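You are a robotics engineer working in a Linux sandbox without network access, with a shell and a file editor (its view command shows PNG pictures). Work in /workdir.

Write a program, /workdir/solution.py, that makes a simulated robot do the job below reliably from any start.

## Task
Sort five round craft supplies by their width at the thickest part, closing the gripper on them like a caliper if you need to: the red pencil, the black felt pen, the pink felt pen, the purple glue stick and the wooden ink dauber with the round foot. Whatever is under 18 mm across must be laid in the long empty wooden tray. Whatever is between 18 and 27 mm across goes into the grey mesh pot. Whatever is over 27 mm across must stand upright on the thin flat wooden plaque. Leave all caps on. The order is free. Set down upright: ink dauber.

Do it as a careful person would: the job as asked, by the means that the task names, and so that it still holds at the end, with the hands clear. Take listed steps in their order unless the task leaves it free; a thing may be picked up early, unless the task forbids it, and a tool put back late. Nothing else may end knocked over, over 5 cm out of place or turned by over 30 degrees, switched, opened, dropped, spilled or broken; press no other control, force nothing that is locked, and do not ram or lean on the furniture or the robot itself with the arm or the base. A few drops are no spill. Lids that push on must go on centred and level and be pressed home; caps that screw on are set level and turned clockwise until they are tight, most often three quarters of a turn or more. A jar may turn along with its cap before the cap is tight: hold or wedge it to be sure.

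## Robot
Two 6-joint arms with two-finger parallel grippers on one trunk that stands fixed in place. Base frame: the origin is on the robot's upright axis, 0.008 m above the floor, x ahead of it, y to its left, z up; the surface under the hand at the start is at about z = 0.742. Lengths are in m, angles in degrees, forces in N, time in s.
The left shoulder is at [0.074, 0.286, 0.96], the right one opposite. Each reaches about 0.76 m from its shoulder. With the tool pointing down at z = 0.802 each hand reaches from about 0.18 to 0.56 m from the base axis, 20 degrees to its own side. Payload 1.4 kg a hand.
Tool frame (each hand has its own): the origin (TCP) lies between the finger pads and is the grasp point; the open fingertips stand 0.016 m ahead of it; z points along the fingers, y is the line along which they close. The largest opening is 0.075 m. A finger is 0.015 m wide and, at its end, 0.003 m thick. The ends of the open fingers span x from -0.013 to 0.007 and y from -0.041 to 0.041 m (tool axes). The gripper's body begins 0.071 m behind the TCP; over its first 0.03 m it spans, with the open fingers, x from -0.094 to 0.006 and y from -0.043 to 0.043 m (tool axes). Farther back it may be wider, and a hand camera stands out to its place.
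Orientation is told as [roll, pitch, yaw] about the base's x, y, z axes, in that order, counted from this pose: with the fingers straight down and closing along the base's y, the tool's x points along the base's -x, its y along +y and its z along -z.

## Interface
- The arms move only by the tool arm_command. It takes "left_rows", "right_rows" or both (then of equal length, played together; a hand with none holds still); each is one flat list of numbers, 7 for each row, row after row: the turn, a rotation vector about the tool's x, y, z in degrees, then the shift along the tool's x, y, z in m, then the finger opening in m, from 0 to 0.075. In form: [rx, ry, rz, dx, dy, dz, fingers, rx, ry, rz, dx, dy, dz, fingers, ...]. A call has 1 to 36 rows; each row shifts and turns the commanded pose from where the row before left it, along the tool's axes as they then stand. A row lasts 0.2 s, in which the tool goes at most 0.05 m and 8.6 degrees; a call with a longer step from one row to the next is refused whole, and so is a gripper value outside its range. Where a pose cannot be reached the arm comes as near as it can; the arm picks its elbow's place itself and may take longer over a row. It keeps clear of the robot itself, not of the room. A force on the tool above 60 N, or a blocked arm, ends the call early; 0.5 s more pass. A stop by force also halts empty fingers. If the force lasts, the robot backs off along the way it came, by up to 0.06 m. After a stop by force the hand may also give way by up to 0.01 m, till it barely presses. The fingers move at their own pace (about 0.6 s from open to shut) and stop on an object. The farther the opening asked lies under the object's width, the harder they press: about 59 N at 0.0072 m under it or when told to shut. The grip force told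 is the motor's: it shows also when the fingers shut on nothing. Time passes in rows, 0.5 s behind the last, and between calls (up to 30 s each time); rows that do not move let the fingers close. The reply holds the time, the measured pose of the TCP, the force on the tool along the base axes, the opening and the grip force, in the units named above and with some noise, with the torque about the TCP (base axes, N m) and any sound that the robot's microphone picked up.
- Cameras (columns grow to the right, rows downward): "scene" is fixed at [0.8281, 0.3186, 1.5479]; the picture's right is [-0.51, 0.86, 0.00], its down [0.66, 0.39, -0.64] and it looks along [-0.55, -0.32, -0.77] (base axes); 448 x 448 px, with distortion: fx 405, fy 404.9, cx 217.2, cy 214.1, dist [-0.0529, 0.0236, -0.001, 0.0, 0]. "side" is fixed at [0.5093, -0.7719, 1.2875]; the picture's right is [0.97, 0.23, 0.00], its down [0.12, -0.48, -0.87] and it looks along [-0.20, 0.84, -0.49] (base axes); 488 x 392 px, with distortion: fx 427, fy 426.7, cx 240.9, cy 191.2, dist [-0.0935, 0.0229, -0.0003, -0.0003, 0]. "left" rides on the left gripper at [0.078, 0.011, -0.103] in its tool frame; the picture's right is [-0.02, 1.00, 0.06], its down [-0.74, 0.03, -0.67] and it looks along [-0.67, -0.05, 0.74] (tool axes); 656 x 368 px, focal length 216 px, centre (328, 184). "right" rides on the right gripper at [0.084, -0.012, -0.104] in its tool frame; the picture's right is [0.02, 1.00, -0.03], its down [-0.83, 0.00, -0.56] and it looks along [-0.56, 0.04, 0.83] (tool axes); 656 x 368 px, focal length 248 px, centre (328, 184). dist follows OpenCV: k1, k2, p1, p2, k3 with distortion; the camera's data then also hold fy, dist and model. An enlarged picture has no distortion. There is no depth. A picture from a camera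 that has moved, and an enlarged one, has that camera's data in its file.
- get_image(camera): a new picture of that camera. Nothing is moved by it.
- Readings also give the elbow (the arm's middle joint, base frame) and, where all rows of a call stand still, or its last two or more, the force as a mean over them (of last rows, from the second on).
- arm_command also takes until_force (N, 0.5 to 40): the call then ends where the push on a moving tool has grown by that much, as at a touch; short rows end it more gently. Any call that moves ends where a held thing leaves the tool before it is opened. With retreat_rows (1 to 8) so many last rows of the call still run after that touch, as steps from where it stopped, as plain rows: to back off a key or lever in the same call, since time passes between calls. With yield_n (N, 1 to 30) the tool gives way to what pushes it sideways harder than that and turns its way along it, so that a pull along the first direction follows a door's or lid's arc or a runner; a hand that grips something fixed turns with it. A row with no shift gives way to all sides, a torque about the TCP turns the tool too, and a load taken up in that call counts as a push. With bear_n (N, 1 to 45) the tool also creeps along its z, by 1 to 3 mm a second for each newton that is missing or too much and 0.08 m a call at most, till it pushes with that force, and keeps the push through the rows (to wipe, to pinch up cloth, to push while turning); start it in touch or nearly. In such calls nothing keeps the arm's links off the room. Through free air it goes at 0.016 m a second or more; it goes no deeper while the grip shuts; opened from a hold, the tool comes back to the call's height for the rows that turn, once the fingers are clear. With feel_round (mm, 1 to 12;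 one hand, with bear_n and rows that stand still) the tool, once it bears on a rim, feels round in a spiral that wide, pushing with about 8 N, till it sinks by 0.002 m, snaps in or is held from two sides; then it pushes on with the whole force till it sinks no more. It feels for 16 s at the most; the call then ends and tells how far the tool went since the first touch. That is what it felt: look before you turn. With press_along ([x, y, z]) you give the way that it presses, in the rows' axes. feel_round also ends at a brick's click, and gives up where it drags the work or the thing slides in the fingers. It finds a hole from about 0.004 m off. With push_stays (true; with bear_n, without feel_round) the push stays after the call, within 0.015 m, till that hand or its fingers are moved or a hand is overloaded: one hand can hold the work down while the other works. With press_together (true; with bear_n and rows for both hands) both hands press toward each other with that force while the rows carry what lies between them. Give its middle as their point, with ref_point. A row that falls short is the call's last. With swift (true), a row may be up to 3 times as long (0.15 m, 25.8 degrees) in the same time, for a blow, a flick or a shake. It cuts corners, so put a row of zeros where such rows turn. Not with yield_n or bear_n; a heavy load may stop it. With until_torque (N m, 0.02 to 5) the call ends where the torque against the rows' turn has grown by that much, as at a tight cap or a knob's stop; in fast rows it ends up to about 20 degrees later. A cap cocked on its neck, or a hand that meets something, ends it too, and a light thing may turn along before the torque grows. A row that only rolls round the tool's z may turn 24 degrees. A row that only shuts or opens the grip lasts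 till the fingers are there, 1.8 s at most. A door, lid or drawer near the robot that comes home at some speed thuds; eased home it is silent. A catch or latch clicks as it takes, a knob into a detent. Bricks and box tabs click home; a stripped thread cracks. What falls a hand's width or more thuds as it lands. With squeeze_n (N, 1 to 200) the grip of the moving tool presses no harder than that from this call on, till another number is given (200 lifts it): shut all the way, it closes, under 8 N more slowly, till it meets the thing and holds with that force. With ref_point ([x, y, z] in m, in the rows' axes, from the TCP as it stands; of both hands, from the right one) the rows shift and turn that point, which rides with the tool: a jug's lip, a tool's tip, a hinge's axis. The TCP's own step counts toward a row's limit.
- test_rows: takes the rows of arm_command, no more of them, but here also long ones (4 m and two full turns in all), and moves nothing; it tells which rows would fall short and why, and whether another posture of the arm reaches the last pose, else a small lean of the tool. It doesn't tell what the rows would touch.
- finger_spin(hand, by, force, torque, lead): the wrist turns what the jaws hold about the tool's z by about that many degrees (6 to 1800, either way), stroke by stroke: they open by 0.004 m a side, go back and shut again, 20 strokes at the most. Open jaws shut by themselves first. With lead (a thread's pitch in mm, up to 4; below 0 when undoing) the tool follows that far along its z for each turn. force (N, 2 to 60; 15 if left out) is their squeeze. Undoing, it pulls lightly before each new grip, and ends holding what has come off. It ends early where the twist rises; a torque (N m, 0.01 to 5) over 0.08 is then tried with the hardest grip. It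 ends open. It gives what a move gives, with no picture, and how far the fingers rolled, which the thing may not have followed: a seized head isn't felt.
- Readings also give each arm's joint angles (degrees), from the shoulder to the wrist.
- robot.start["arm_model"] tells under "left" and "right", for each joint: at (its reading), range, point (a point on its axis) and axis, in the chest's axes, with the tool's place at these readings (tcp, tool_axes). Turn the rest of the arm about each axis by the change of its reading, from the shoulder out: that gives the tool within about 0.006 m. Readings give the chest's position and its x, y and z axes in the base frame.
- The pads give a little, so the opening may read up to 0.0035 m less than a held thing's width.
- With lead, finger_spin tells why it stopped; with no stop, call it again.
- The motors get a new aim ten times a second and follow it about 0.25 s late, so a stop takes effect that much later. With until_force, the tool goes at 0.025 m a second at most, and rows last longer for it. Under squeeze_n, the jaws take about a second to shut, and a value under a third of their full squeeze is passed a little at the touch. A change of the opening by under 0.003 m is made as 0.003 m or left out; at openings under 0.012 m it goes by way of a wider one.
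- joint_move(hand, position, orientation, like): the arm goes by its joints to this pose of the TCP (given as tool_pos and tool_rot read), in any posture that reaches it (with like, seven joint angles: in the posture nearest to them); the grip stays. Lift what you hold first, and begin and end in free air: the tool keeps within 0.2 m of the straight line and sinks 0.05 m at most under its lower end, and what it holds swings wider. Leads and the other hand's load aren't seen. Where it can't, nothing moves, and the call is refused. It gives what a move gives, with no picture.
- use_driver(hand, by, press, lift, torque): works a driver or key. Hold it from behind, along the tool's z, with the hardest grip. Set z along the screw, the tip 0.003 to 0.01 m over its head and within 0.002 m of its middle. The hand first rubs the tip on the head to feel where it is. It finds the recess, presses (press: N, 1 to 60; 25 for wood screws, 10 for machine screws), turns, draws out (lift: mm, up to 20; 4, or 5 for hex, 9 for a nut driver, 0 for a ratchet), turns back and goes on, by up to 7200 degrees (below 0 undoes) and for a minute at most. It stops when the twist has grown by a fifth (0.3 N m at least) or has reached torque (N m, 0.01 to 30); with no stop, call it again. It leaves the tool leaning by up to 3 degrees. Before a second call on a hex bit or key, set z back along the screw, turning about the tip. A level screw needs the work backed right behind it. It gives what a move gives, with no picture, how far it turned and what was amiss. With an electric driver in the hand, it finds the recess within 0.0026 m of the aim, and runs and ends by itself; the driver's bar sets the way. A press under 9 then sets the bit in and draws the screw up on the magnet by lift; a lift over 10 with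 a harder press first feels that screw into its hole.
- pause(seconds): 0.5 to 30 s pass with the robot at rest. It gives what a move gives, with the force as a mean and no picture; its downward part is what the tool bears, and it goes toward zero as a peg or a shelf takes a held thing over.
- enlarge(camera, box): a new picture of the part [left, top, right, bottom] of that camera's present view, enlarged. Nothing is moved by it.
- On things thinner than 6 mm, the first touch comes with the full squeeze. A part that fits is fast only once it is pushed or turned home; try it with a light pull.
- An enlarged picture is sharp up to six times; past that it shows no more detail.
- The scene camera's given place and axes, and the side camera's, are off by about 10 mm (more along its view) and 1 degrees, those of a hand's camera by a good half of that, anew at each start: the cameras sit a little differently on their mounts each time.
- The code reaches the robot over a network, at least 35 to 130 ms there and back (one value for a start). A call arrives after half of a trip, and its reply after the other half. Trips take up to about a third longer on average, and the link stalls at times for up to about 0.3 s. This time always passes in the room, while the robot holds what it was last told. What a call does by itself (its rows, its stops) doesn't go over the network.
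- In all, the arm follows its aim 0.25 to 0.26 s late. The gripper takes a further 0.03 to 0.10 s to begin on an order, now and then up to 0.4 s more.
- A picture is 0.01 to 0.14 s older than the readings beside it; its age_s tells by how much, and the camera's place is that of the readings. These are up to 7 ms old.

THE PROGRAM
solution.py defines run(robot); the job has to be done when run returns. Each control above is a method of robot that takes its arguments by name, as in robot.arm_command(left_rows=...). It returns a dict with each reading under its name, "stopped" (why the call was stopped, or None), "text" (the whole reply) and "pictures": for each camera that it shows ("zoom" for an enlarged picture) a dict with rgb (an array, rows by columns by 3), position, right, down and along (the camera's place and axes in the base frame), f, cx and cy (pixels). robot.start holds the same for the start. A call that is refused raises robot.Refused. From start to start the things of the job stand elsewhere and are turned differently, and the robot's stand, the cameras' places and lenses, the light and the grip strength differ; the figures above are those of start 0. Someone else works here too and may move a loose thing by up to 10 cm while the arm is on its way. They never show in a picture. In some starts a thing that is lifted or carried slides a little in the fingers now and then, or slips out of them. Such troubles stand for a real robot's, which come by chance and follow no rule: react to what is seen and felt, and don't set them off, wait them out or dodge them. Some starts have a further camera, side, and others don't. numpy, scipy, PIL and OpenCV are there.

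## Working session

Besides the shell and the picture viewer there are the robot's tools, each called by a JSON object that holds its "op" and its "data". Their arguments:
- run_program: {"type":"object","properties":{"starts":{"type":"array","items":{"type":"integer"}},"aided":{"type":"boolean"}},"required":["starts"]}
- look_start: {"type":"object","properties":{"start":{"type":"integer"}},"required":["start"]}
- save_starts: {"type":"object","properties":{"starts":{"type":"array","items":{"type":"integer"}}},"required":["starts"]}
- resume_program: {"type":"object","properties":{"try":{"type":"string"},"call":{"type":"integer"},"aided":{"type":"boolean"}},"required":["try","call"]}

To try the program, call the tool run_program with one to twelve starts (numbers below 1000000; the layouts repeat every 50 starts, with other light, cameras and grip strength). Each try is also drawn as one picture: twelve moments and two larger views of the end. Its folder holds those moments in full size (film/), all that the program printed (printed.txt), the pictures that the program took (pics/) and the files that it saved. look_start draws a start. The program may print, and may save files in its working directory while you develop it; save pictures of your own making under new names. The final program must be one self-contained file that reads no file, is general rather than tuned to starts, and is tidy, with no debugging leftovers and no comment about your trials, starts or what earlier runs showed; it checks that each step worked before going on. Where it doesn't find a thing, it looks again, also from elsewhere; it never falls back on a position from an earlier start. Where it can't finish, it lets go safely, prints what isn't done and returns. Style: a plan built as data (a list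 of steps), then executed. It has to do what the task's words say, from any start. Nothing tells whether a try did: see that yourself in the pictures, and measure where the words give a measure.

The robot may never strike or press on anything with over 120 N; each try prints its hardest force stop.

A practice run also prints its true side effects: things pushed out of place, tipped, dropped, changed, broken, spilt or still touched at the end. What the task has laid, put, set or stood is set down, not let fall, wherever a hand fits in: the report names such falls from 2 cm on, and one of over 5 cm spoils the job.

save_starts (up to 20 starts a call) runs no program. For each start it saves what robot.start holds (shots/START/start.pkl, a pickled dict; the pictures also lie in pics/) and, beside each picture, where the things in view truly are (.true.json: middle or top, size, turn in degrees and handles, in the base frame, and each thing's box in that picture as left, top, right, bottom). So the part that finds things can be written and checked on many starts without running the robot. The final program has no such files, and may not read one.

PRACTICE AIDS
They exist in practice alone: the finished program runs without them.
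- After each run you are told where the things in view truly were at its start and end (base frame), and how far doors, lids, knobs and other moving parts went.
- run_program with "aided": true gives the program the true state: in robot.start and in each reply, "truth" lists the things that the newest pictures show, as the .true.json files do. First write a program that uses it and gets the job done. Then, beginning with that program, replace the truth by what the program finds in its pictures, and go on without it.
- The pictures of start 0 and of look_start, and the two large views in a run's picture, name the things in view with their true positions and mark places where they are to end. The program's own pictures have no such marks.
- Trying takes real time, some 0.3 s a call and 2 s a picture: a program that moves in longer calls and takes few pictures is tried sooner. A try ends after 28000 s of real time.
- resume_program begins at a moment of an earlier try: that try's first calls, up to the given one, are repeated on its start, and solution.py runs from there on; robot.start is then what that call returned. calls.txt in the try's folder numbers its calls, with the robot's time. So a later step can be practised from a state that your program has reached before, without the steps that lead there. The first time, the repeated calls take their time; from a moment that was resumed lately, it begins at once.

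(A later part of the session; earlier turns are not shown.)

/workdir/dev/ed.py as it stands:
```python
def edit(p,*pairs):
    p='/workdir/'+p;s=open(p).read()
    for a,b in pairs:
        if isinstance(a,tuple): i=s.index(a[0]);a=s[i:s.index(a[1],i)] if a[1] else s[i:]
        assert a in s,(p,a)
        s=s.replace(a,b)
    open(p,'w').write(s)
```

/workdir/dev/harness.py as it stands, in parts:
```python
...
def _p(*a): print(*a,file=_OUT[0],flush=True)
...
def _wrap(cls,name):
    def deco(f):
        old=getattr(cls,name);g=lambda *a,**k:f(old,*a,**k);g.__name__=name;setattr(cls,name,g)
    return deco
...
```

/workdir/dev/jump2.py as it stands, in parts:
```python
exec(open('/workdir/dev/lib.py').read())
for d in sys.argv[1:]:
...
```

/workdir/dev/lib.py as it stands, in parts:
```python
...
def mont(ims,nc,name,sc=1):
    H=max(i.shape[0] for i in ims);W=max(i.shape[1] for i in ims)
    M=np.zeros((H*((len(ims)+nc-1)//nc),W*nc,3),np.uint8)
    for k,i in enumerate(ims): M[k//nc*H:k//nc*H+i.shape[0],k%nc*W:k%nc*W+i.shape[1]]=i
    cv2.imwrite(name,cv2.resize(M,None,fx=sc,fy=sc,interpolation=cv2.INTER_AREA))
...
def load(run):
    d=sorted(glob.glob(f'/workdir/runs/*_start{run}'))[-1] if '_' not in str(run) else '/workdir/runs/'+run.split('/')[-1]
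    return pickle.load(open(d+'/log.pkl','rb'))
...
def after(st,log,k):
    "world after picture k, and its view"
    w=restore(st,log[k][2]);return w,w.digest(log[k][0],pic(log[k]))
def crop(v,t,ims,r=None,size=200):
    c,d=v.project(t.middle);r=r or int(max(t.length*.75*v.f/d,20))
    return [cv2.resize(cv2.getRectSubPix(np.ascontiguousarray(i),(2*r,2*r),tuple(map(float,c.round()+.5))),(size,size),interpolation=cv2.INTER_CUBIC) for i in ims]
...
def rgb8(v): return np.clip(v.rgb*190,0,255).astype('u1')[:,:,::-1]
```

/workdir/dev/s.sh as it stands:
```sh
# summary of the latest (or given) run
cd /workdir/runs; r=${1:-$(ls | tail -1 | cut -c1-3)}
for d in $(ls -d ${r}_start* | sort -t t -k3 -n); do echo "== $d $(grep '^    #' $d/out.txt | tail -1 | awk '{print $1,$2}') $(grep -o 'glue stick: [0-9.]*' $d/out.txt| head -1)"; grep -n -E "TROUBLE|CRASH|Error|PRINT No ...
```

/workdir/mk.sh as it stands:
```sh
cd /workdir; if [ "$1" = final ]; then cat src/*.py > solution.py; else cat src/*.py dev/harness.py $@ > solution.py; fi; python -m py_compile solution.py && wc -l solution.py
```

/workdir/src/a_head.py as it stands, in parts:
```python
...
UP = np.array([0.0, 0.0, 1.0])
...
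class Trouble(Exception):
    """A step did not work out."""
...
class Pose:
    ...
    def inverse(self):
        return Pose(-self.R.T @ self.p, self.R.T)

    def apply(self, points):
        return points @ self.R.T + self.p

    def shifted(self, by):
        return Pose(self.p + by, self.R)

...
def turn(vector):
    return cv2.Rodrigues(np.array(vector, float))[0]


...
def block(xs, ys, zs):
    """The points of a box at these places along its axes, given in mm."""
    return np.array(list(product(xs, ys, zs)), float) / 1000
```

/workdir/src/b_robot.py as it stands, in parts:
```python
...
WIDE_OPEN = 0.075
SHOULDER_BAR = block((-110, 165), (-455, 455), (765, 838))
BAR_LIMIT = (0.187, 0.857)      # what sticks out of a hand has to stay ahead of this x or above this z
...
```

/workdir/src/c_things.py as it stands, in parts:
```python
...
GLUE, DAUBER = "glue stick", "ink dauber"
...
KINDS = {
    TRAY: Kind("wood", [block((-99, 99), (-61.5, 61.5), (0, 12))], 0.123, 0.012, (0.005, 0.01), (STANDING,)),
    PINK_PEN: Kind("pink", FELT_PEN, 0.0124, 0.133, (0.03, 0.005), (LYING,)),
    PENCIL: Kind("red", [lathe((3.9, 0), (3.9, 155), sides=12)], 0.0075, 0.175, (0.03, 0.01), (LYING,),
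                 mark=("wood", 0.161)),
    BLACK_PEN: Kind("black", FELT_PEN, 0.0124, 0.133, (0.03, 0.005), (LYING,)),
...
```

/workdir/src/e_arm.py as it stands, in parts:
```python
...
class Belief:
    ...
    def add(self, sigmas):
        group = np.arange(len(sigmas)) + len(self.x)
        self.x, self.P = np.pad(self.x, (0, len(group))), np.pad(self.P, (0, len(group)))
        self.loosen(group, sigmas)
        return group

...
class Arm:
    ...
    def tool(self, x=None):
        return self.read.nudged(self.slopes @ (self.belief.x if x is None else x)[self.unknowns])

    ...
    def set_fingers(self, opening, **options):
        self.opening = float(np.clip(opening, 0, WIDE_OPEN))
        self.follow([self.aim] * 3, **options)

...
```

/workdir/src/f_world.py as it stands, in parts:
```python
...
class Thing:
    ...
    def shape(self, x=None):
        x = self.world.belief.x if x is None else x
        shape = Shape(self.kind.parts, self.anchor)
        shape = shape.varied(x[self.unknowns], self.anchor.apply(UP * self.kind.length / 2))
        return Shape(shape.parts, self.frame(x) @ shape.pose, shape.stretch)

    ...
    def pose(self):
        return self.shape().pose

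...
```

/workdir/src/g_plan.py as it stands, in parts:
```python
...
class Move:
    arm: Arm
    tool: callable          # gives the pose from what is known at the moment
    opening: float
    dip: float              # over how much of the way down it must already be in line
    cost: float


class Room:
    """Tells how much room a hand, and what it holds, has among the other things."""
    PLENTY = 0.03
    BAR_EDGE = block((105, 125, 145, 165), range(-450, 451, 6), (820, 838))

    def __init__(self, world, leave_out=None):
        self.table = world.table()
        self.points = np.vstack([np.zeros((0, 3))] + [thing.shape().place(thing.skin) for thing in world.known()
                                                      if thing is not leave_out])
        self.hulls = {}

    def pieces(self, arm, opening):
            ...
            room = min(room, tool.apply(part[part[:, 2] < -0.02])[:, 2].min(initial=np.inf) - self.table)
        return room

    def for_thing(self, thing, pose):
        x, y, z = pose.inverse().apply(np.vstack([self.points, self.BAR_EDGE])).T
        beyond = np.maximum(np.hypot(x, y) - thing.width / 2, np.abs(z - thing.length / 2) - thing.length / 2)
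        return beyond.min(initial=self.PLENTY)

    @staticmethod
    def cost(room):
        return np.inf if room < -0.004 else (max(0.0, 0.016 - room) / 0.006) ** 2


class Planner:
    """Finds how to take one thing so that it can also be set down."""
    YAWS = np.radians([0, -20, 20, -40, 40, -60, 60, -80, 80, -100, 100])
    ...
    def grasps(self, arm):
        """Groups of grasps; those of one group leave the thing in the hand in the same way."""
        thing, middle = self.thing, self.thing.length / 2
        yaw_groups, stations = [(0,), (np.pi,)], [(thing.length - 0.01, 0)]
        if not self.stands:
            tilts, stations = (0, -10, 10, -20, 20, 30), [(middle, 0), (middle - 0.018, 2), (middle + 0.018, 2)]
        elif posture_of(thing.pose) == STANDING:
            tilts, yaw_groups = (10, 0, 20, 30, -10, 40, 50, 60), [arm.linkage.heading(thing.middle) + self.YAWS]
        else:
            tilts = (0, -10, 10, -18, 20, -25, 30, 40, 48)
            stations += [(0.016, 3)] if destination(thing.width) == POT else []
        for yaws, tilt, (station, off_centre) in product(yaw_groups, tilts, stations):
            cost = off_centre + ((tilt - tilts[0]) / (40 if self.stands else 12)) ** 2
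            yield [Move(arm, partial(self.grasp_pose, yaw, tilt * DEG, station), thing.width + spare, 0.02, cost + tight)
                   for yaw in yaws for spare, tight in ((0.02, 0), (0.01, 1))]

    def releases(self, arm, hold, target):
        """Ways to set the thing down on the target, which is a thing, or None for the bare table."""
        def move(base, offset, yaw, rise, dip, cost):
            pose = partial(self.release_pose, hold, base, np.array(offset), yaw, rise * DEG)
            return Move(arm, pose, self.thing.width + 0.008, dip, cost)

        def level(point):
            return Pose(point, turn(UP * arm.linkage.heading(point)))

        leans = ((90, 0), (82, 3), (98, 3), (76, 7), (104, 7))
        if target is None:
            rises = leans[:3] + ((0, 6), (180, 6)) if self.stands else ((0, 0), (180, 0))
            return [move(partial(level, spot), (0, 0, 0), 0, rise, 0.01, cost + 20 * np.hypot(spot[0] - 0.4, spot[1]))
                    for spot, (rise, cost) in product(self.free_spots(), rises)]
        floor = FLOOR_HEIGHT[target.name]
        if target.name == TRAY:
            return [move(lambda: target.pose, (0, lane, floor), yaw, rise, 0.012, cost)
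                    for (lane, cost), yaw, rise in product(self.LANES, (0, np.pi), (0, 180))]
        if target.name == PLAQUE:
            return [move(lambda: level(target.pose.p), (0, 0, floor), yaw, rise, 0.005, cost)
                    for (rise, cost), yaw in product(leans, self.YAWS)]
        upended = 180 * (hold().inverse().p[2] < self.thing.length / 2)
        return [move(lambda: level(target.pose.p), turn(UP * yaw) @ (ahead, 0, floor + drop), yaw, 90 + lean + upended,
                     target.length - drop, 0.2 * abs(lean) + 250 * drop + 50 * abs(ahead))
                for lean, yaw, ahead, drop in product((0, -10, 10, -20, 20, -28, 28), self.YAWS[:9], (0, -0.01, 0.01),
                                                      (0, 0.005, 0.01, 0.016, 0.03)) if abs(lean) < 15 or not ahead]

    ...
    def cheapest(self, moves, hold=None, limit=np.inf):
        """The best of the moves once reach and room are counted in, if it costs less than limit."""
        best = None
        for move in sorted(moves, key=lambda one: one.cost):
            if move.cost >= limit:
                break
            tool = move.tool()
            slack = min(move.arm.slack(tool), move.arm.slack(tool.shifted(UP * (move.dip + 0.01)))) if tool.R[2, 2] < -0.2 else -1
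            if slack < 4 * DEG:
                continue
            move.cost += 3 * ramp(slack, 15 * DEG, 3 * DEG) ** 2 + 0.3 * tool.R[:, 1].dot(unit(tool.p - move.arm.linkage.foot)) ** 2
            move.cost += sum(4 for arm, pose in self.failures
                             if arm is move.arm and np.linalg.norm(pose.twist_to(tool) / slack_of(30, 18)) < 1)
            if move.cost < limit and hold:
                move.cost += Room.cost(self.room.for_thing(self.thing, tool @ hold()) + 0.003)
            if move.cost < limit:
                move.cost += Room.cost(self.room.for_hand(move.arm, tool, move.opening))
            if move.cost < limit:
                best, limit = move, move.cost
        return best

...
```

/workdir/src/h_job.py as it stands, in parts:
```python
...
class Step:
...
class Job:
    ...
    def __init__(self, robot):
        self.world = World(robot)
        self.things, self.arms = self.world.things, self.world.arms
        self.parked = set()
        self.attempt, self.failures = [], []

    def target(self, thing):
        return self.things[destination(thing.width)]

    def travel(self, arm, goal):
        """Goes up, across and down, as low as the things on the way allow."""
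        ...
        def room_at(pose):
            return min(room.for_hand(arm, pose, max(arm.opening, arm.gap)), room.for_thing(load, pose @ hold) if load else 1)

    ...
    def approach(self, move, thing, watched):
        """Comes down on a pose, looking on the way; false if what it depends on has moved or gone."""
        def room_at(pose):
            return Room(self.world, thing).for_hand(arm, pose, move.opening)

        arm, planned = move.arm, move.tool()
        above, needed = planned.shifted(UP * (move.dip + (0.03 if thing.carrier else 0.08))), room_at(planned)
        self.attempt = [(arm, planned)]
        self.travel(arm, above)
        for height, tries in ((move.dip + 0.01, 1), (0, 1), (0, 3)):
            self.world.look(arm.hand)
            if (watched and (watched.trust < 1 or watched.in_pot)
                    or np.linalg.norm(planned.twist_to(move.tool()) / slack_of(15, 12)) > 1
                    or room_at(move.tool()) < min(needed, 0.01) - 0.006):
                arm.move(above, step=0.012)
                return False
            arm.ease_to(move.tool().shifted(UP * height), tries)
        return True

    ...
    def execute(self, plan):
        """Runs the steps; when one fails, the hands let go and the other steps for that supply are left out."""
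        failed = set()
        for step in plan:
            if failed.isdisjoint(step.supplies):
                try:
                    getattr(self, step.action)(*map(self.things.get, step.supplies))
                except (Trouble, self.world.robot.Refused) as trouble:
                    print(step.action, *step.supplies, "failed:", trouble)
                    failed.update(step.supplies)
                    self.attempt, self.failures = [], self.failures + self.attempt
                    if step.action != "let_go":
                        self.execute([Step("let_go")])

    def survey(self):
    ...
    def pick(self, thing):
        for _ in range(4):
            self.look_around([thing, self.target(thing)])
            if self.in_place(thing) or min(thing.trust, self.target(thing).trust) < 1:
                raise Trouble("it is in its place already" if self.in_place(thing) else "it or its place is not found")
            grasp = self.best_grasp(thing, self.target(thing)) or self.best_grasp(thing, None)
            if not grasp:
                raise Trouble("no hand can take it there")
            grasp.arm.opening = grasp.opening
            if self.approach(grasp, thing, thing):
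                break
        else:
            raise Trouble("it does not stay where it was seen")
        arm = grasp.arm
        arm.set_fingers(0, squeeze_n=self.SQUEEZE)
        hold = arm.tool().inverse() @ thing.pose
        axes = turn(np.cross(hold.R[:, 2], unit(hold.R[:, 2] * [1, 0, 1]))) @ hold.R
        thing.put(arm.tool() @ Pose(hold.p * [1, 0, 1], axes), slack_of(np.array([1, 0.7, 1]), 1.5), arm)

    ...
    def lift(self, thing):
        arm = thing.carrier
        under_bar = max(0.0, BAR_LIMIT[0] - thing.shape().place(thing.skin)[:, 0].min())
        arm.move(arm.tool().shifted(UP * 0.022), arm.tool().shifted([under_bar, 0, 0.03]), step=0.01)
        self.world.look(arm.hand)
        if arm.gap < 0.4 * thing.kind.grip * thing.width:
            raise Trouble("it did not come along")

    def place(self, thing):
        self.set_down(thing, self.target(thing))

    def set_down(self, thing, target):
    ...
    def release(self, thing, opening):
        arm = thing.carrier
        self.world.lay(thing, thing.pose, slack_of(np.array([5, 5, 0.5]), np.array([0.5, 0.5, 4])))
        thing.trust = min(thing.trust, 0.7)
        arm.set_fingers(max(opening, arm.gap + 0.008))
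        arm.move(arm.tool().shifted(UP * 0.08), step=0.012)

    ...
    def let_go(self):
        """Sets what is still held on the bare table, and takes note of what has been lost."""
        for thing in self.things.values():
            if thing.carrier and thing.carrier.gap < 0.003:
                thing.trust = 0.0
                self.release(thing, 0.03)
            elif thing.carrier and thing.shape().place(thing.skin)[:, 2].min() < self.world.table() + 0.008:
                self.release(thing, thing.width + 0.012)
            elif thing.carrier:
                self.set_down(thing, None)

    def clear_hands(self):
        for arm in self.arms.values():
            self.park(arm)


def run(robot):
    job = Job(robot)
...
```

View /workdir/dev/a.png

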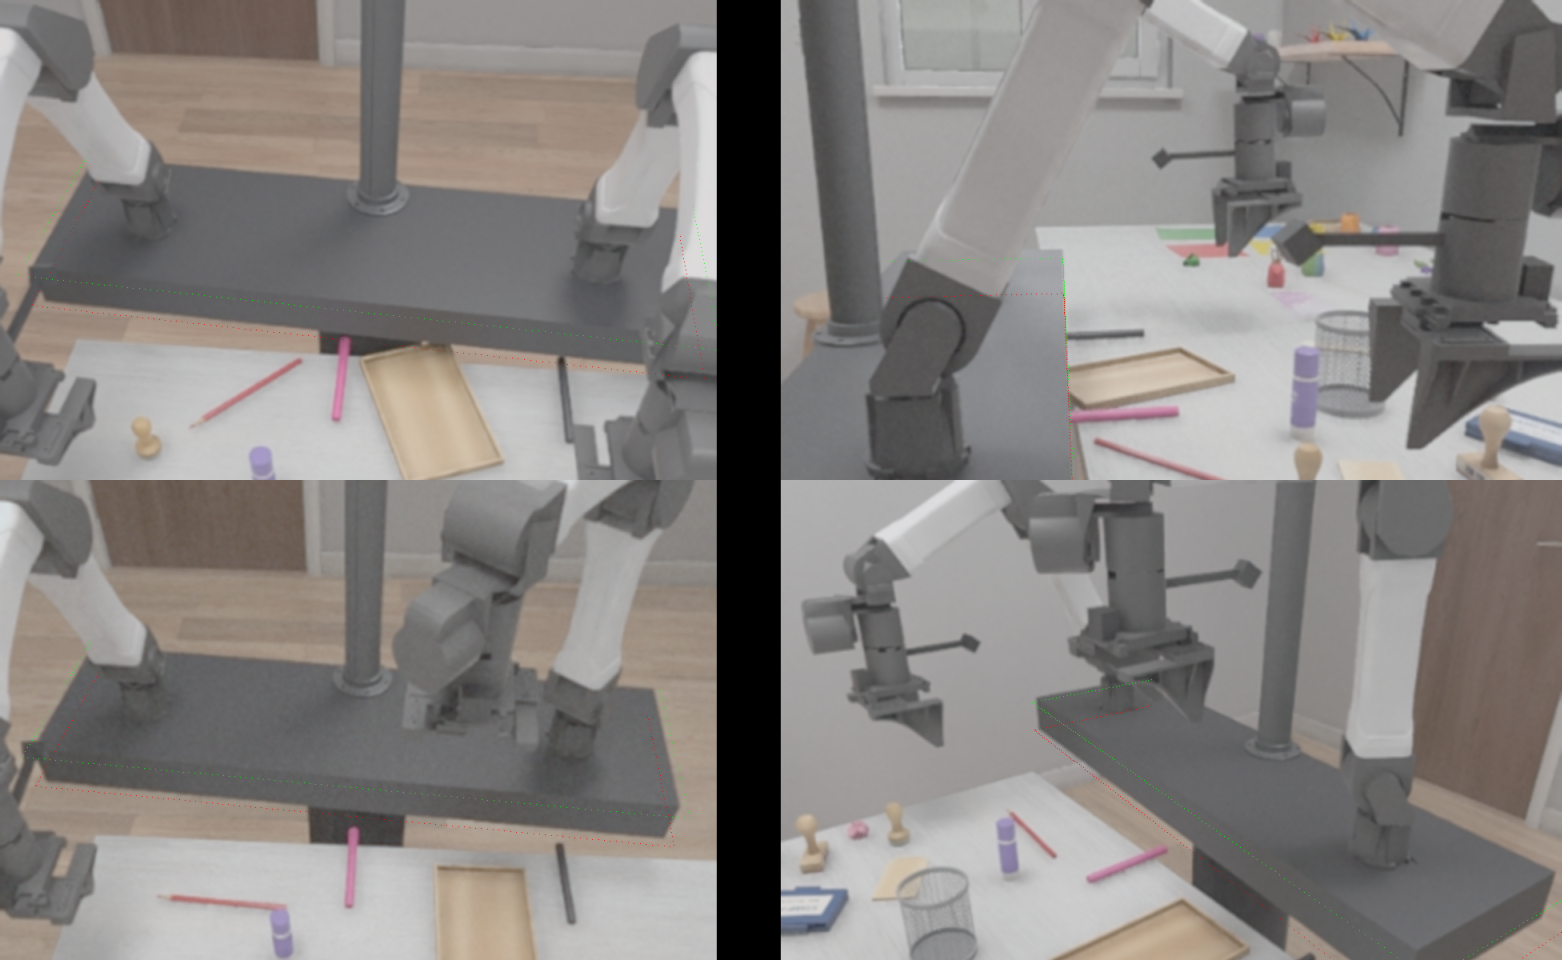

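```bash
cd /workdir && cat > dev/e1.py <<'E'
exec(open('/workdir/dev/ed.py').read())
edit('src/b_robot.py',("block((-110, 165), (-455, 455), (765, 838))","block((-110, 168), (-455, 455), (785, 845))"))
edit('src/g_plan.py',
("    dip: float              # over how much of the way down it must already be in line","    dip: float              # from how high up it must come down in line"),
("(820, 838))","(795, 815, 838))"),
("thing.width + spare, 0.02, cost + tight)","thing.width + spare, 0.03, cost + tight)"),
("(0, 0, 0), 0, rise, 0.01, cost","(0, 0, 0), 0, rise, 0.02, cost"),
("yaw, rise, 0.012, cost)","yaw, rise, 0.015, cost)"),
("yaw, rise, 0.005, cost)","yaw, rise, 0.015, cost)"),
("target.length - drop, 0.2","target.length - drop + 0.01, 0.2"),
("tool.shifted(UP * (move.dip + 0.01))","tool.shifted(UP * move.dip)"),
("""                move.cost += Room.cost(self.room.for_thing(self.thing, tool @ hold()) + 0.003)
""","""                move.cost += Room.cost(self.room.for_thing(self.thing, tool @ hold()) + 0.003)
                move.cost += 100 * Room.shift_off_bar(self.thing, tool @ hold())[0]
"""),
("""    @staticmethod
    def cost(room):""","""    @staticmethod
    def shift_off_bar(thing, pose):
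        \"\"\"The shift that takes a thing out from under the robot's shoulder bar.\"\"\"
        return np.array([max(0.0, BAR_LIMIT[0] - pose.apply(thing.skin)[:, 0].min()), 0, 0])

    @staticmethod
    def cost(room):"""))
edit('src/h_job.py',
("""        above, needed = planned.shifted(UP * (move.dip + (0.03 if thing.carrier else 0.08))), room_at(planned)
""","""        needed, aside, headroom = room_at(planned), np.zeros(3), 0.07
        if thing.carrier:
            aside, headroom = Room.shift_off_bar(thing, planned @ arm.tool().inverse() @ thing.pose), 0.022
        above = planned.shifted(aside + UP * (move.dip + headroom))
        stops = [(aside + UP * move.dip, 1)] * int(aside.any()) + [(UP * move.dip, 1), (0, 1), (0, 3)]
"""),
("for height, tries in ((move.dip + 0.01, 1), (0, 1), (0, 3)):","for offset, tries in stops:"),
("move.tool().shifted(UP * height), tries)","move.tool().shifted(offset), tries)"),
("""        under_bar = max(0.0, BAR_LIMIT[0] - thing.shape().place(thing.skin)[:, 0].min())
        arm.move(arm.tool().shifted(UP * 0.022), arm.tool().shifted([under_bar, 0, 0.03]), step=0.01)
""","""        aside = Room.shift_off_bar(thing, thing.pose)
        arm.move(*map(arm.tool().shifted, (UP * 0.018, aside + UP * 0.018, aside + UP * 0.03)), step=0.01)
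"""),
("""        hold = arm.tool().inverse() @ thing.pose
        axes =""","""        self.taken_at = arm.tool()
        hold = arm.tool().inverse() @ thing.pose
        axes ="""),
("""        self.attempt, self.failures = [], []
""","""        self.attempt, self.failures = [], []
        self.taken_at = None
"""),
("""            elif thing.carrier:
                self.set_down(thing, None)
""","""            elif thing.carrier:
                self.set_down(thing, None)

    def put_back(self):
        for thing in self.things.values():
            if thing.carrier:
                self.travel(thing.carrier, self.taken_at)
                self.release(thing, thing.width + 0.012)
"""),
("""                    if step.action != "let_go":
                        self.execute([Step("let_go")])
""","""                    if step.action != "put_back":
                        self.execute([Step("put_back" if step.action == "let_go" else "let_go")])
"""))
E
python dev/e1.py && cat > dev/inj_drop.py <<'E'

_DONE=set()
@_wrap(Job,'place')
def _(old,j,t):
    if t.name not in _DONE and t.name in _DROP:
        _DONE.add(t.name);a=t.carrier;tool=a.tool();rng=np.random.default_rng(int(abs(tool.p[0])*1e6))
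        way=(j.target(t).middle-tool.p)*[1,1,0]*rng.uniform(.1,.8)
        if t.name==DAUBER: goal=Pose(tool.p+way+UP*.02,turn(UP*rng.uniform(-.7,.7))@tool.R@turn([0,-.55,0]))
        elif t.name==GLUE: goal=tool.shifted(way*.4+UP*.08)
        else: goal=tool.shifted(way+UP*.01)
        j.travel(a,goal);a.set_fingers(.05);a.set_fingers(0);_p('INJECTED DROP',t.name)
        raise Trouble('injected: the held thing left the tool')
    return old(j,t)
E
echo "_DROP=SUPPLIES" > dev/all.py; sh mk.sh dev/inj_drop.py dev/all.py
```

```text
1515 solution.py
```

{"op": "run_program", "data": {"starts": [83,51,52,53], "aided": true}}

```text
start 83: the program ran to its end; ended at 494 s after 212 calls; force stops 0; side effects: none; picture: runs/015_start83/film.png
truly, at the start (base frame, m): black felt pen middle [0.211, 0.276, 0.765], turned -87.0 degrees; pencil tray top [0.249, 0.103, 0.762], turned -156.0 degrees; pink felt pen middle [0.219, -0.014, 0.765], turned -87.0 degrees; red pencil middle [0.254, -0.131, 0.763], turned -43.0 degrees; ink dauber middle [0.357, -0.23, 0.792], turned -62.0 degrees; plaque 2 face top [0.436, -0.192, 0.763], turned 81.0 degrees; glue stick middle [0.401, -0.074, 0.801], turned -99.0 degrees; pen pot top [0.477, 0.006, 0.763], turned -53.0 degrees; crumpled pink paper ball middle [0.442, -0.296, 0.772], turned -69.0 degrees; wooden plaque middle [0.436, -0.192, 0.761], turned 81.0 degrees; rubber stamp middle [0.541, -0.189, 0.796], turned -81.0 degrees; glue stick cap middle [0.401, -0.074, 0.841], turned -99.0 degrees; bone folder middle [0.559, 0.187, 0.762], turned -26.0 degrees; lilac blossom paper middle [0.557, 0.437, 0.761], its own corners [[0.588, 0.514, 0.759], [0.597, 0.364, 0.759], [0.597, 0.364, 0.76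], [0.588, 0.514, 0.76]], 51% lying open; black felt pen cap middle [0.161, 0.273, 0.765], turned -87.0 degrees; pencil tray middle [0.249, 0.103, 0.765], turned -156.0 degrees
truly, at the end (base frame, m): black felt pen middle [0.235, 0.132, 0.768], turned -67.0 degrees; pencil tray top [0.246, 0.101, 0.762], turned -157.0 degrees; pink felt pen middle [0.24, 0.068, 0.768], turned -80.0 degrees; red pencil middle [0.246, 0.1, 0.766], turned 23.0 degrees; ink dauber middle [0.436, -0.193, 0.796], turned 104.0 degrees; plaque 2 face top [0.435, -0.191, 0.763], turned 81.0 degrees; glue stick middle [0.478, 0.004, 0.805], turned 173.0 degrees; pen pot top [0.477, 0.006, 0.763], turned -53.0 degrees; crumpled pink paper ball middle [0.442, -0.296, 0.772], turned -69.0 degrees; cotton swab middle [0.533, 0.559, 0.8], turned -62.0 degrees; cotton swab middle [0.532, 0.563, 0.796], turned -87.0 degrees; cotton swab middle [0.537, 0.555, 0.797], turned -118.0 degrees; cotton swab middle [0.535, 0.557, 0.795], turned -171.0 degrees; cotton swab middle [0.535, 0.562, 0.796], turned -131.0 degrees; cotton swab middle [0.537, 0.568, 0.796], turned -60.0 degrees; cotton swab middle [0.536, 0.571, 0.796], turned -179.0 degrees
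truly, parts that move: sharpener crank turns from 0 (shut) to 360 (open) degrees: 0 at the start, 0 to 0 on the way, 0 at the end; ink pad lid turns from 0 (shut) to 120 (open) degrees: -0 at the start, -0 to -0 on the way, -0 at the end

start 51: the program ran to its end; ended at 473 s after 223 calls; force stops 0; side effects: none; picture: runs/015_start51/film.png
truly, at the start (base frame, m): black felt pen middle [0.267, 0.263, 0.749], turned -90.0 degrees; pencil tray top [0.327, 0.156, 0.746], turned 12.0 degrees; pink felt pen middle [0.256, -0.027, 0.749], turned -90.0 degrees; red pencil middle [0.359, -0.127, 0.747], turned -118.0 degrees; ink dauber middle [0.427, -0.112, 0.776], turned -157.0 degrees; plaque 2 face top [0.516, -0.164, 0.747], turned -126.0 degrees; glue stick middle [0.456, -0.254, 0.785], turned -91.0 degrees; pen pot top [0.51, -0.009, 0.747], turned -95.0 degrees; glue stick cap middle [0.456, -0.254, 0.825], turned -91.0 degrees; pencil tray middle [0.327, 0.156, 0.749], turned 12.0 degrees; pink felt pen cap middle [0.205, -0.027, 0.749], turned -90.0 degrees; black felt pen cap middle [0.217, 0.263, 0.749], turned -90.0 degrees; wooden plaque middle [0.516, -0.164, 0.745], turned -126.0 degrees; pen pot middle [0.51, -0.009, 0.792], turned -95.0 degrees; crumpled pink paper ball middle [0.547, -0.344, 0.757], turned -96.0 degrees; rubber stamp middle [0.608, -0.285, 0.78], turned -121.0 degrees
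truly, at the end (base frame, m): black felt pen middle [0.307, 0.178, 0.752], turned -72.0 degrees; pencil tray top [0.327, 0.156, 0.746], turned 12.0 degrees; pink felt pen middle [0.335, 0.124, 0.752], turned -78.0 degrees; red pencil middle [0.325, 0.156, 0.75], turned 12.0 degrees; ink dauber middle [0.511, -0.17, 0.78], turned -98.0 degrees; plaque 2 face top [0.516, -0.164, 0.747], turned -126.0 degrees; glue stick middle [0.516, -0.006, 0.789], turned -101.0 degrees; pen pot top [0.51, -0.009, 0.747], turned -95.0 degrees; crumpled green paper ball middle [0.438, 0.688, 0.756], turned -44.0 degrees; black felt pen cap middle [0.259, 0.162, 0.752], turned -72.0 degrees; pencil tray middle [0.327, 0.156, 0.749], turned 12.0 degrees; crumpled pink paper ball middle [0.547, -0.344, 0.757], turned -96.0 degrees; pink felt pen cap middle [0.285, 0.114, 0.752], turned -78.0 degrees; cotton swab middle [0.628, 0.583, 0.782], turned 180.0 degrees; lilac blossom paper middle [0.622, 0.401, 0.745], its own corners [[0.658, 0.476, 0.743], [0.658, 0.326, 0.743], [0.658, 0.326, 0.744], [0.658, 0.476, 0.744]], 51% lying open; cotton swab middle [0.633, 0.582, 0.781], turned -114.0 degrees
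truly, parts that move: ink pad lid turns from 0 (shut) to 120 (open) degrees: -0 at the start, -0 to -0 on the way, -0 at the end; sharpener crank turns from 0 (shut) to 360 (open) degrees: 0 at the start, 0 to 0 on the way, 0 at the end

start 52: the program ran to its end; ended at 1065 s after 396 calls; force stops 0; side effects: none; picture: runs/015_start52/film.png
truly, at the start (base frame, m): black felt pen middle [0.29, 0.181, 0.748], turned -97.0 degrees; pencil tray top [0.314, 0.009, 0.745], turned -28.0 degrees; pink felt pen middle [0.247, -0.106, 0.748], turned -97.0 degrees; red pencil middle [0.274, -0.326, 0.746], turned 74.0 degrees; ink dauber middle [0.364, -0.388, 0.774], turned -137.0 degrees; plaque 2 face top [0.464, -0.275, 0.746], turned -148.0 degrees; glue stick middle [0.38, -0.196, 0.783], turned -85.0 degrees; pen pot top [0.498, -0.102, 0.746], turned 23.0 degrees; glue stick cap middle [0.38, -0.196, 0.821], turned -85.0 degrees; black felt pen cap middle [0.239, 0.187, 0.748], turned -97.0 degrees; crumpled pink paper ball middle [0.42, -0.444, 0.755], turned -119.0 degrees; wooden plaque middle [0.464, -0.275, 0.744], turned -148.0 degrees; pen pot middle [0.498, -0.102, 0.791], turned 23.0 degrees; pink felt pen cap middle [0.197, -0.1, 0.748], turned -97.0 degrees; pencil tray middle [0.314, 0.009, 0.748], turned -28.0 degrees; rubber stamp middle [0.628, -0.383, 0.779], turned -134.0 degrees
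truly, at the end (base frame, m): black felt pen middle [0.301, -0.022, 0.758], turned -118.0 degrees; pencil tray top [0.314, 0.009, 0.745], turned -28.0 degrees; pink felt pen middle [0.307, 0.023, 0.751], turned -97.0 degrees; red pencil middle [0.298, -0.022, 0.749], turned 152.0 degrees; ink dauber middle [0.463, -0.283, 0.778], turned 148.0 degrees; plaque 2 face top [0.464, -0.274, 0.746], turned -147.0 degrees; glue stick middle [0.496, -0.102, 0.787], turned -118.0 degrees; pen pot top [0.499, -0.102, 0.746], turned 23.0 degrees; crumpled pink paper ball middle [0.42, -0.444, 0.755], turned -119.0 degrees; wooden plaque middle [0.464, -0.274, 0.744], turned -147.0 degrees; crumpled green paper ball middle [0.558, 0.646, 0.756], turned -120.0 degrees; sharpener crank middle [0.635, -0.527, 0.796], turned to 0.0 degrees (shut 0.0, open 360.0); pencil shaving middle [0.626, -0.457, 0.755], turned -97.0 degrees; shavings tray middle [0.629, -0.476, 0.767], turned -97.0 degrees; rubber stamp middle [0.628, -0.383, 0.779], turned -134.0 degrees
truly, parts that move: sharpener crank turns from 0 (shut) to 360 (open) degrees: 0 at the start, 0 to 0 on the way, 0 at the end; ink pad lid turns from 0 (shut) to 120 (open) degrees: -0 at the start, -0 to -0 on the way, -0 at the end

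start 53: the program ran to its end; ended at 446 s after 217 calls; force stops 0; side effects: none; picture: runs/015_start53/film.png
truly, at the start (base frame, m): black felt pen middle [0.313, 0.226, 0.75], turned -93.0 degrees; pencil tray top [0.37, 0.09, 0.747], turned 142.0 degrees; pink felt pen middle [0.289, -0.063, 0.75], turned -93.0 degrees; red pencil middle [0.341, -0.207, 0.748], turned -75.0 degrees; ink dauber middle [0.387, -0.205, 0.777], turned -154.0 degrees; plaque 2 face top [0.542, -0.282, 0.748], turned -133.0 degrees; glue stick middle [0.435, -0.18, 0.782], turned -77.0 degrees; pen pot top [0.472, -0.091, 0.748], turned -87.0 degrees; glue stick cap middle [0.435, -0.18, 0.817], turned -77.0 degrees; black felt pen cap middle [0.263, 0.229, 0.75], turned -93.0 degrees; pink felt pen cap middle [0.239, -0.06, 0.75], turned -93.0 degrees; pen pot middle [0.472, -0.091, 0.793], turned -87.0 degrees; pencil tray middle [0.37, 0.09, 0.75], turned 142.0 degrees; wooden plaque middle [0.542, -0.282, 0.746], turned -133.0 degrees
truly, at the end (base frame, m): black felt pen middle [0.395, 0.116, 0.753], turned -128.0 degrees; pencil tray top [0.371, 0.091, 0.747], turned 142.0 degrees; pink felt pen middle [0.374, 0.089, 0.753], turned -128.0 degrees; red pencil middle [0.362, 0.05, 0.755], turned -37.0 degrees; ink dauber middle [0.545, -0.286, 0.781], turned 75.0 degrees; plaque 2 face top [0.542, -0.281, 0.748], turned -133.0 degrees; glue stick middle [0.478, -0.086, 0.786], turned -92.0 degrees; pen pot top [0.472, -0.091, 0.748], turned -87.0 degrees; black felt pen cap middle [0.356, 0.148, 0.753], turned -128.0 degrees; wooden plaque middle [0.542, -0.281, 0.746], turned -133.0 degrees; crumpled pink paper ball middle [0.603,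 -0.385, 0.758], turned -91.0 degrees; crumpled green paper ball middle [0.567, 0.667, 0.757], turned -93.0 degrees; pink felt pen cap middle [0.334, 0.12, 0.753], turned -128.0 degrees
truly, parts that move: ink pad lid turns from 0 (shut) to 120 (open) degrees: -0 at the start, -0 to -0 on the way, -0 at the end; sharpener crank turns from 0 (shut) to 360 (open) degrees: 0 at the start, 0 to 0 on the way, 0 at the end
```

```bash
cd /workdir && sh dev/s.sh "" 130 30 | grep -v "injected\|thud"; tail -qn 2 runs/015*/out.txt
```

```text
== 015_start51 #223 473s glue stick: 25.9
274:TROUBLE lift glue stick stopped in row 11 (right hand): the held thing left the tool; the commanded pose is now the measured o
291:TROUBLE pick ink dauber no hand can take it there
== 015_start52 #396 1065s glue stick: 24.9
441:TROUBLE pick red pencil it or its place is not found
518:TROUBLE pick red pencil it or its place is not found
595:TROUBLE pick red pencil it or its place is not found
637:PRINT Not done: red pencil
== 015_start53 #217 446s glue stick: 23.0
== 015_start83 #212 494s glue stick: 25.8
315:  -> False -61.6,55.4,101.9,-0.4,-0.2,179.8
PRINT All five supplies are sorted.
END 223 472.8
PRINT Not done: red pencil
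END 396 1065.2
PRINT All five supplies are sorted.
END 217 446.1
PRINT All five supplies are sorted.
END 212 493.6
```

```bash
cd /workdir && echo 52; grep -n -E "STEP (pick|place|survey)|approach|INJ" runs/015_start52/out.txt | cut -c1-110 | sed -n '1,60p' | awk '{printf "%s | ", $0} END{print ""}' | cut -c1-3500; echo 51; sed -n '248,276p' runs/015_start51/out.txt | cut -c1-210; echo 53; grep -n -E "STEP (pick|place) red|INJ" runs/015_start53/out.txt;  tail -14 runs/015_start53/out.txt | cut -c1-200
```

```text
52
1:STEP survey cpu 0 | 15:STEP pick ink dauber cpu 8 | 16:  approach right 361,-388,802 yaw -16 tilt 10 open 51 dip 30 cost 0.1 | 39:INJECTED DROP ink dauber | 44:STEP pick red pencil cpu 8 | 45:  approach right 271,-327,758 yaw 74 tilt -0 open 27 dip 30 cost 0.6 | 69:INJECTED DROP red pencil | 74:STEP pick black felt pen cpu 12 | 75:  approach left 285,183,757 yaw -7 tilt -0 open 32 dip 30 cost 0.6 | 100:INJECTED DROP black felt pen | 105:STEP pick glue stick cpu 19 | 106:  approach right 376,-198,828 yaw 18 tilt 20 open 45 dip 30 cost 1.0 | 130:INJECTED DROP glue stick | 135:STEP pick pink felt pen cpu 23 | 136:  approach right 243,-107,758 yaw -6 tilt -10 open 32 dip 30 cost 1.8 | 160:INJECTED DROP pink felt pen | 165:STEP survey cpu 25 | 202:STEP pick red pencil cpu 42 | 203:  approach right 266,-301,757 yaw -106 tilt -0 open 27 dip 30 cost 1.0 | 224:STEP place red pencil cpu 43 | 225:  approach right 296,-29,760 yaw -28 tilt -0 open 15 dip 15 cost 0.8 | 241:STEP pick glue stick cpu 46 | 242:  approach right 380,-202,828 yaw 37 tilt 20 open 45 dip 30 cost 0.9 | 262:STEP place glue stick cpu 48 | 263:  approach right 494,-110,832 yaw 4 tilt 20 open 33 dip 108 cost 0.9 | 282:STEP pick black felt pen cpu 48 | 283:  approach left 299,134,757 yaw -25 tilt -0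 open 33 dip 30 cost 11.5 | 305:STEP place black felt pen cpu 50 | 306:  approach left 296,-27,762 yaw -28 tilt 0 open 20 dip 15 cost 11.0 | 325:STEP pick ink dauber cpu 51 | 326:  approach right 381,-245,761 yaw -50 tilt 40 open 51 dip 30 cost 2.5 | 347:STEP place ink dauber cpu 52 | 348:  approach right 460,-289,803 yaw -98 tilt -53 open 39 dip 15 cost 1.4 | 367:STEP survey cpu 52 | 404:STEP pick red pencil cpu 57 | 444:STEP survey cpu 62 | 481:STEP pick red pencil cpu 66 | 521:STEP survey cpu 69 | 558:STEP pick red pencil cpu 74 | 598:STEP survey cpu 78 | 
51
       err table 0.7410 tray -6,9,-2 | pink -5,10,-2 | red -3,10,-4 HELD tilt 90/60 foot 0.748 in 0.4,-0.0,15.0 | blac -5,10,-2 | glue -23,23,-2 | plaq -5,9,-2 | ink -4,9,-2 | pot -5,9,-2
    #140 287s l n3 p 323.9,155.1,765.6 r -2,2,14 F -2,0,1 g 7.3/37 
  -> True 0.4,0.1,1.0,0.3,-0.0,-0.0
    #141 289s l n3 p 324.3,154.7,765.5 r -2,1,14 F -0,0,0 g 15.2/0 
    #142 291s l n9 p 322.1,155.4,842.7 r -1,2,14 F -0,-0,-2 g 15.2/0 
STEP check red pencil cpu 34
  [44] left 0.2s tray:97/61 pink:99/95 blac:100/96 glue:91/43 plaq:99/100 ink:96/86 pot:97/94 red:100/96
       err table 0.7410 tray -6,9,-2 | pink -4,10,-2 | red -5,10,-2 | blac -4,10,-1 | glue -23,23,-2 | plaq -5,9,-2 | ink -4,9,-2 | pot -5,9,-2
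STEP pick glue stick cpu 34
  approach right 423,-189,760 yaw -36 tilt -18 open 46 dip 30 cost 7.7
    #144 299s l n21 p 257.4,469.9,969.0 r -2,-1,22 F 4,3,1 g 15.2/0 
    #145 304s r n25 p 428.8,-193.5,865.4 r 6,17,-36 F -1,-1,1 g 45.9/0 
  [45] right 0.1s glue:90/100 plaq:100/80 ink:98/77 pot:79/71
       err table 0.7411 tray -6,9,-2 | pink -4,10,-2 | red -5,10,-2 | blac -5,10,-1 | glue -24,24,-2 | plaq -5,9,-2 | ink -4,9,-2 | pot -5,9,-2
    #147 307s r n10 p 425.7,-192.6,792.7 r 5,17,-36 F 1,-1,2 g 45.9/0 
  [46] right 0.2s glue:95/100 plaq:96/61 ink:100/69 pot:61/33
       err table 0.7413 pink -4,10,-2 | red -5,10,-2 | blac -5,10,-1 | glue -24,24,-2 | plaq -4,9,-1 | ink -4,9,-2 | pot -5,9,-2
    #149 309s r n6 p 424.6,-193.0,762.6 r 5,18,-36 F 0,-0,2 g 45.9/0 
  [47] right 0.1s glue:94/100 plaq:92/46 ink:100/64
       err table 0.7413 pink -4,10,-2 | red -5,10,-2 | blac -5,10,-1 | glue -24,24,-2 | plaq -4,9,-1 | ink -4,9,-1 | pot -5,8,-2
  -> True -0.1,0.5,0.2,0.2,-0.2,-0.1
    #151 312s r n3 p 423.9,-193.0,761.2 r 5,17,-36 F -1,-0,1 g 24.8/25 
STEP measure glue stick cpu 38
PRINT glue stick: 25.9 mm across, belongs to the pot
STEP lift glue stick cpu 38
    #152 315s r n11 p 420.5,-194.7,784.0 r 4,18,-36 F 4,0,-3 g 13.9/14 stopped in row 11 (right hand): the held thing left the tool; the commanded pose is now the measured one
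TROUBLE lift glue stick stopped in row 11 (right hand): the held thing left the tool; the commanded pose is now the measured one
PRINT lift glue stick failed: stopped in row 11 (right hand): the held thing left the tool; the commanded pose is now the measured one
STEP let_go cpu 38
53
37:INJECTED DROP ink dauber
68:INJECTED DROP pink felt pen
95:INJECTED DROP black felt pen
123:INJECTED DROP glue stick
128:STEP pick red pencil cpu 33
153:INJECTED DROP red pencil
290:STEP pick red pencil cpu 50
313:STEP place red pencil cpu 51
  [71] left 0.1s plaq:79/41 blac:100/51 tray:74/82 pot:100/43 red:100/89 pink:92/39 ?glue[] inpot 0.0,39.2
       err table 0.7410 tray -2,-1,-4 | pink -3,1,-3 | red -19,13,-7 | blac -2,1,-3 | plaq -3,-0,-3 | ink -2,-0,-4 | pot -1,1,-2
    #211 426s l n15 p 256.3,462.3,973.3 r -2,6,17 F 1,0,0 g 29.8/0 
    #212 430s r n19 p 302.6,-207.2,957.8 r 2,11,17 F -0,-0,2 g 31.4/0 
  [72] right 0.2s red:99/100 blac:100/32 plaq:94/60 ink:83/100 pot:98/44 tray:91/100 pink:100/100 ?glue[] inpot 0.0,35.5
       err table 0.7411 tray -2,-0,-4 | pink -3,1,-3 | red -18,15,-6 | blac -2,2,-3 | plaq -3,-1,-3 | ink -2,-1,-4 | pot -2,0,-2
    #214 434s r n15 p 258.4,-470.1,969.6 r 3,4,-19 F 4,-2,1 g 31.4/0 
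    #215 440s l n27 p 332.0,60.4,960.7 r 5,2,37 F -1,1,1 g 29.8/0 
  [73] left 0.2s tray:85/91 pink:83/100 red:100/98 blac:100/94 plaq:96/59 ink:96/31 pot:77/100 ?glue[] inpot 13.9,127.0
       err table 0.7412 tray -3,0,-4 | pink -3,1,-3 | red -18,14,-5 | blac -1,2,-3 | plaq -3,-1,-3 | ink -3,-1,-4 | pot -2,0,-2
STEP let_go cpu 56
    #217 446s l n24 p 259.6,466.1,975.1 r -2,5,17 F 4,2,1 g 29.8/0 
PRINT All five supplies are sorted.
END 217 446.1
```

```bash
cd /workdir && export OMP_NUM_THREADS=1; cat > dev/c2.py <<'E'
exec(open('/workdir/dev/lib.py').read())
ims=[]
for a in sys.argv[1:]:
    run,name,ks=a.split(':');st,log=load(run);name=[n for n in KINDS if n.startswith(name)][0]
    for k in map(int,ks.split(',')):
        w,v=after(st,log,k);t=w.things[name]
        im=crop(v,t,[rgb8(v)],size=260)[0];cv2.putText(im,f'{run}:{k} {t.end_votes:.2f}',(3,12),0,.45,(0,0,255),1);ims.append(im)
mont(ims,5,'/workdir/dev/a.png')
E
grep -n -E "^  \[(2[2-9]|3[0-9]|5[0-9]|6[0-2])\]" runs/015_start53/out.txt | grep -o -E "\[[0-9]+\] [a-z]+|\??red[^ ]*" | tr '\n' ' '; python dev/c2.py 51:glue:26,29,45,46,47 53:red:26,27,58,59,60 53:red:69,70,71,72,73
```

```text
[22] right red:99/100 [23] right red:100/52 [24] scene red:17/65! ?red[-9] [25] side ?red[] [26] left red:3/86! ?red[88,85]* [27] right red:92/95 [28] left red:98/93 [29] left [30] left [31] left [32] left [33] left red:87/72 [34] left red:79/66 [35] left red:98/62 [36] left red:98/75 [37] left red:86/71 [38] left red:96/57 [39] left red:99/51 [50] right [51] right [52] right red:77/31 [53] right red:100/96 [54] right red:99/98 [55] right red:97/97 [56] right red:96/50 [57] right red:96/51 [58] right red:98/50 [59] right red:96/50 [60] right red:99/90 [61] right red:95/100 [62] right red:60/95 
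```

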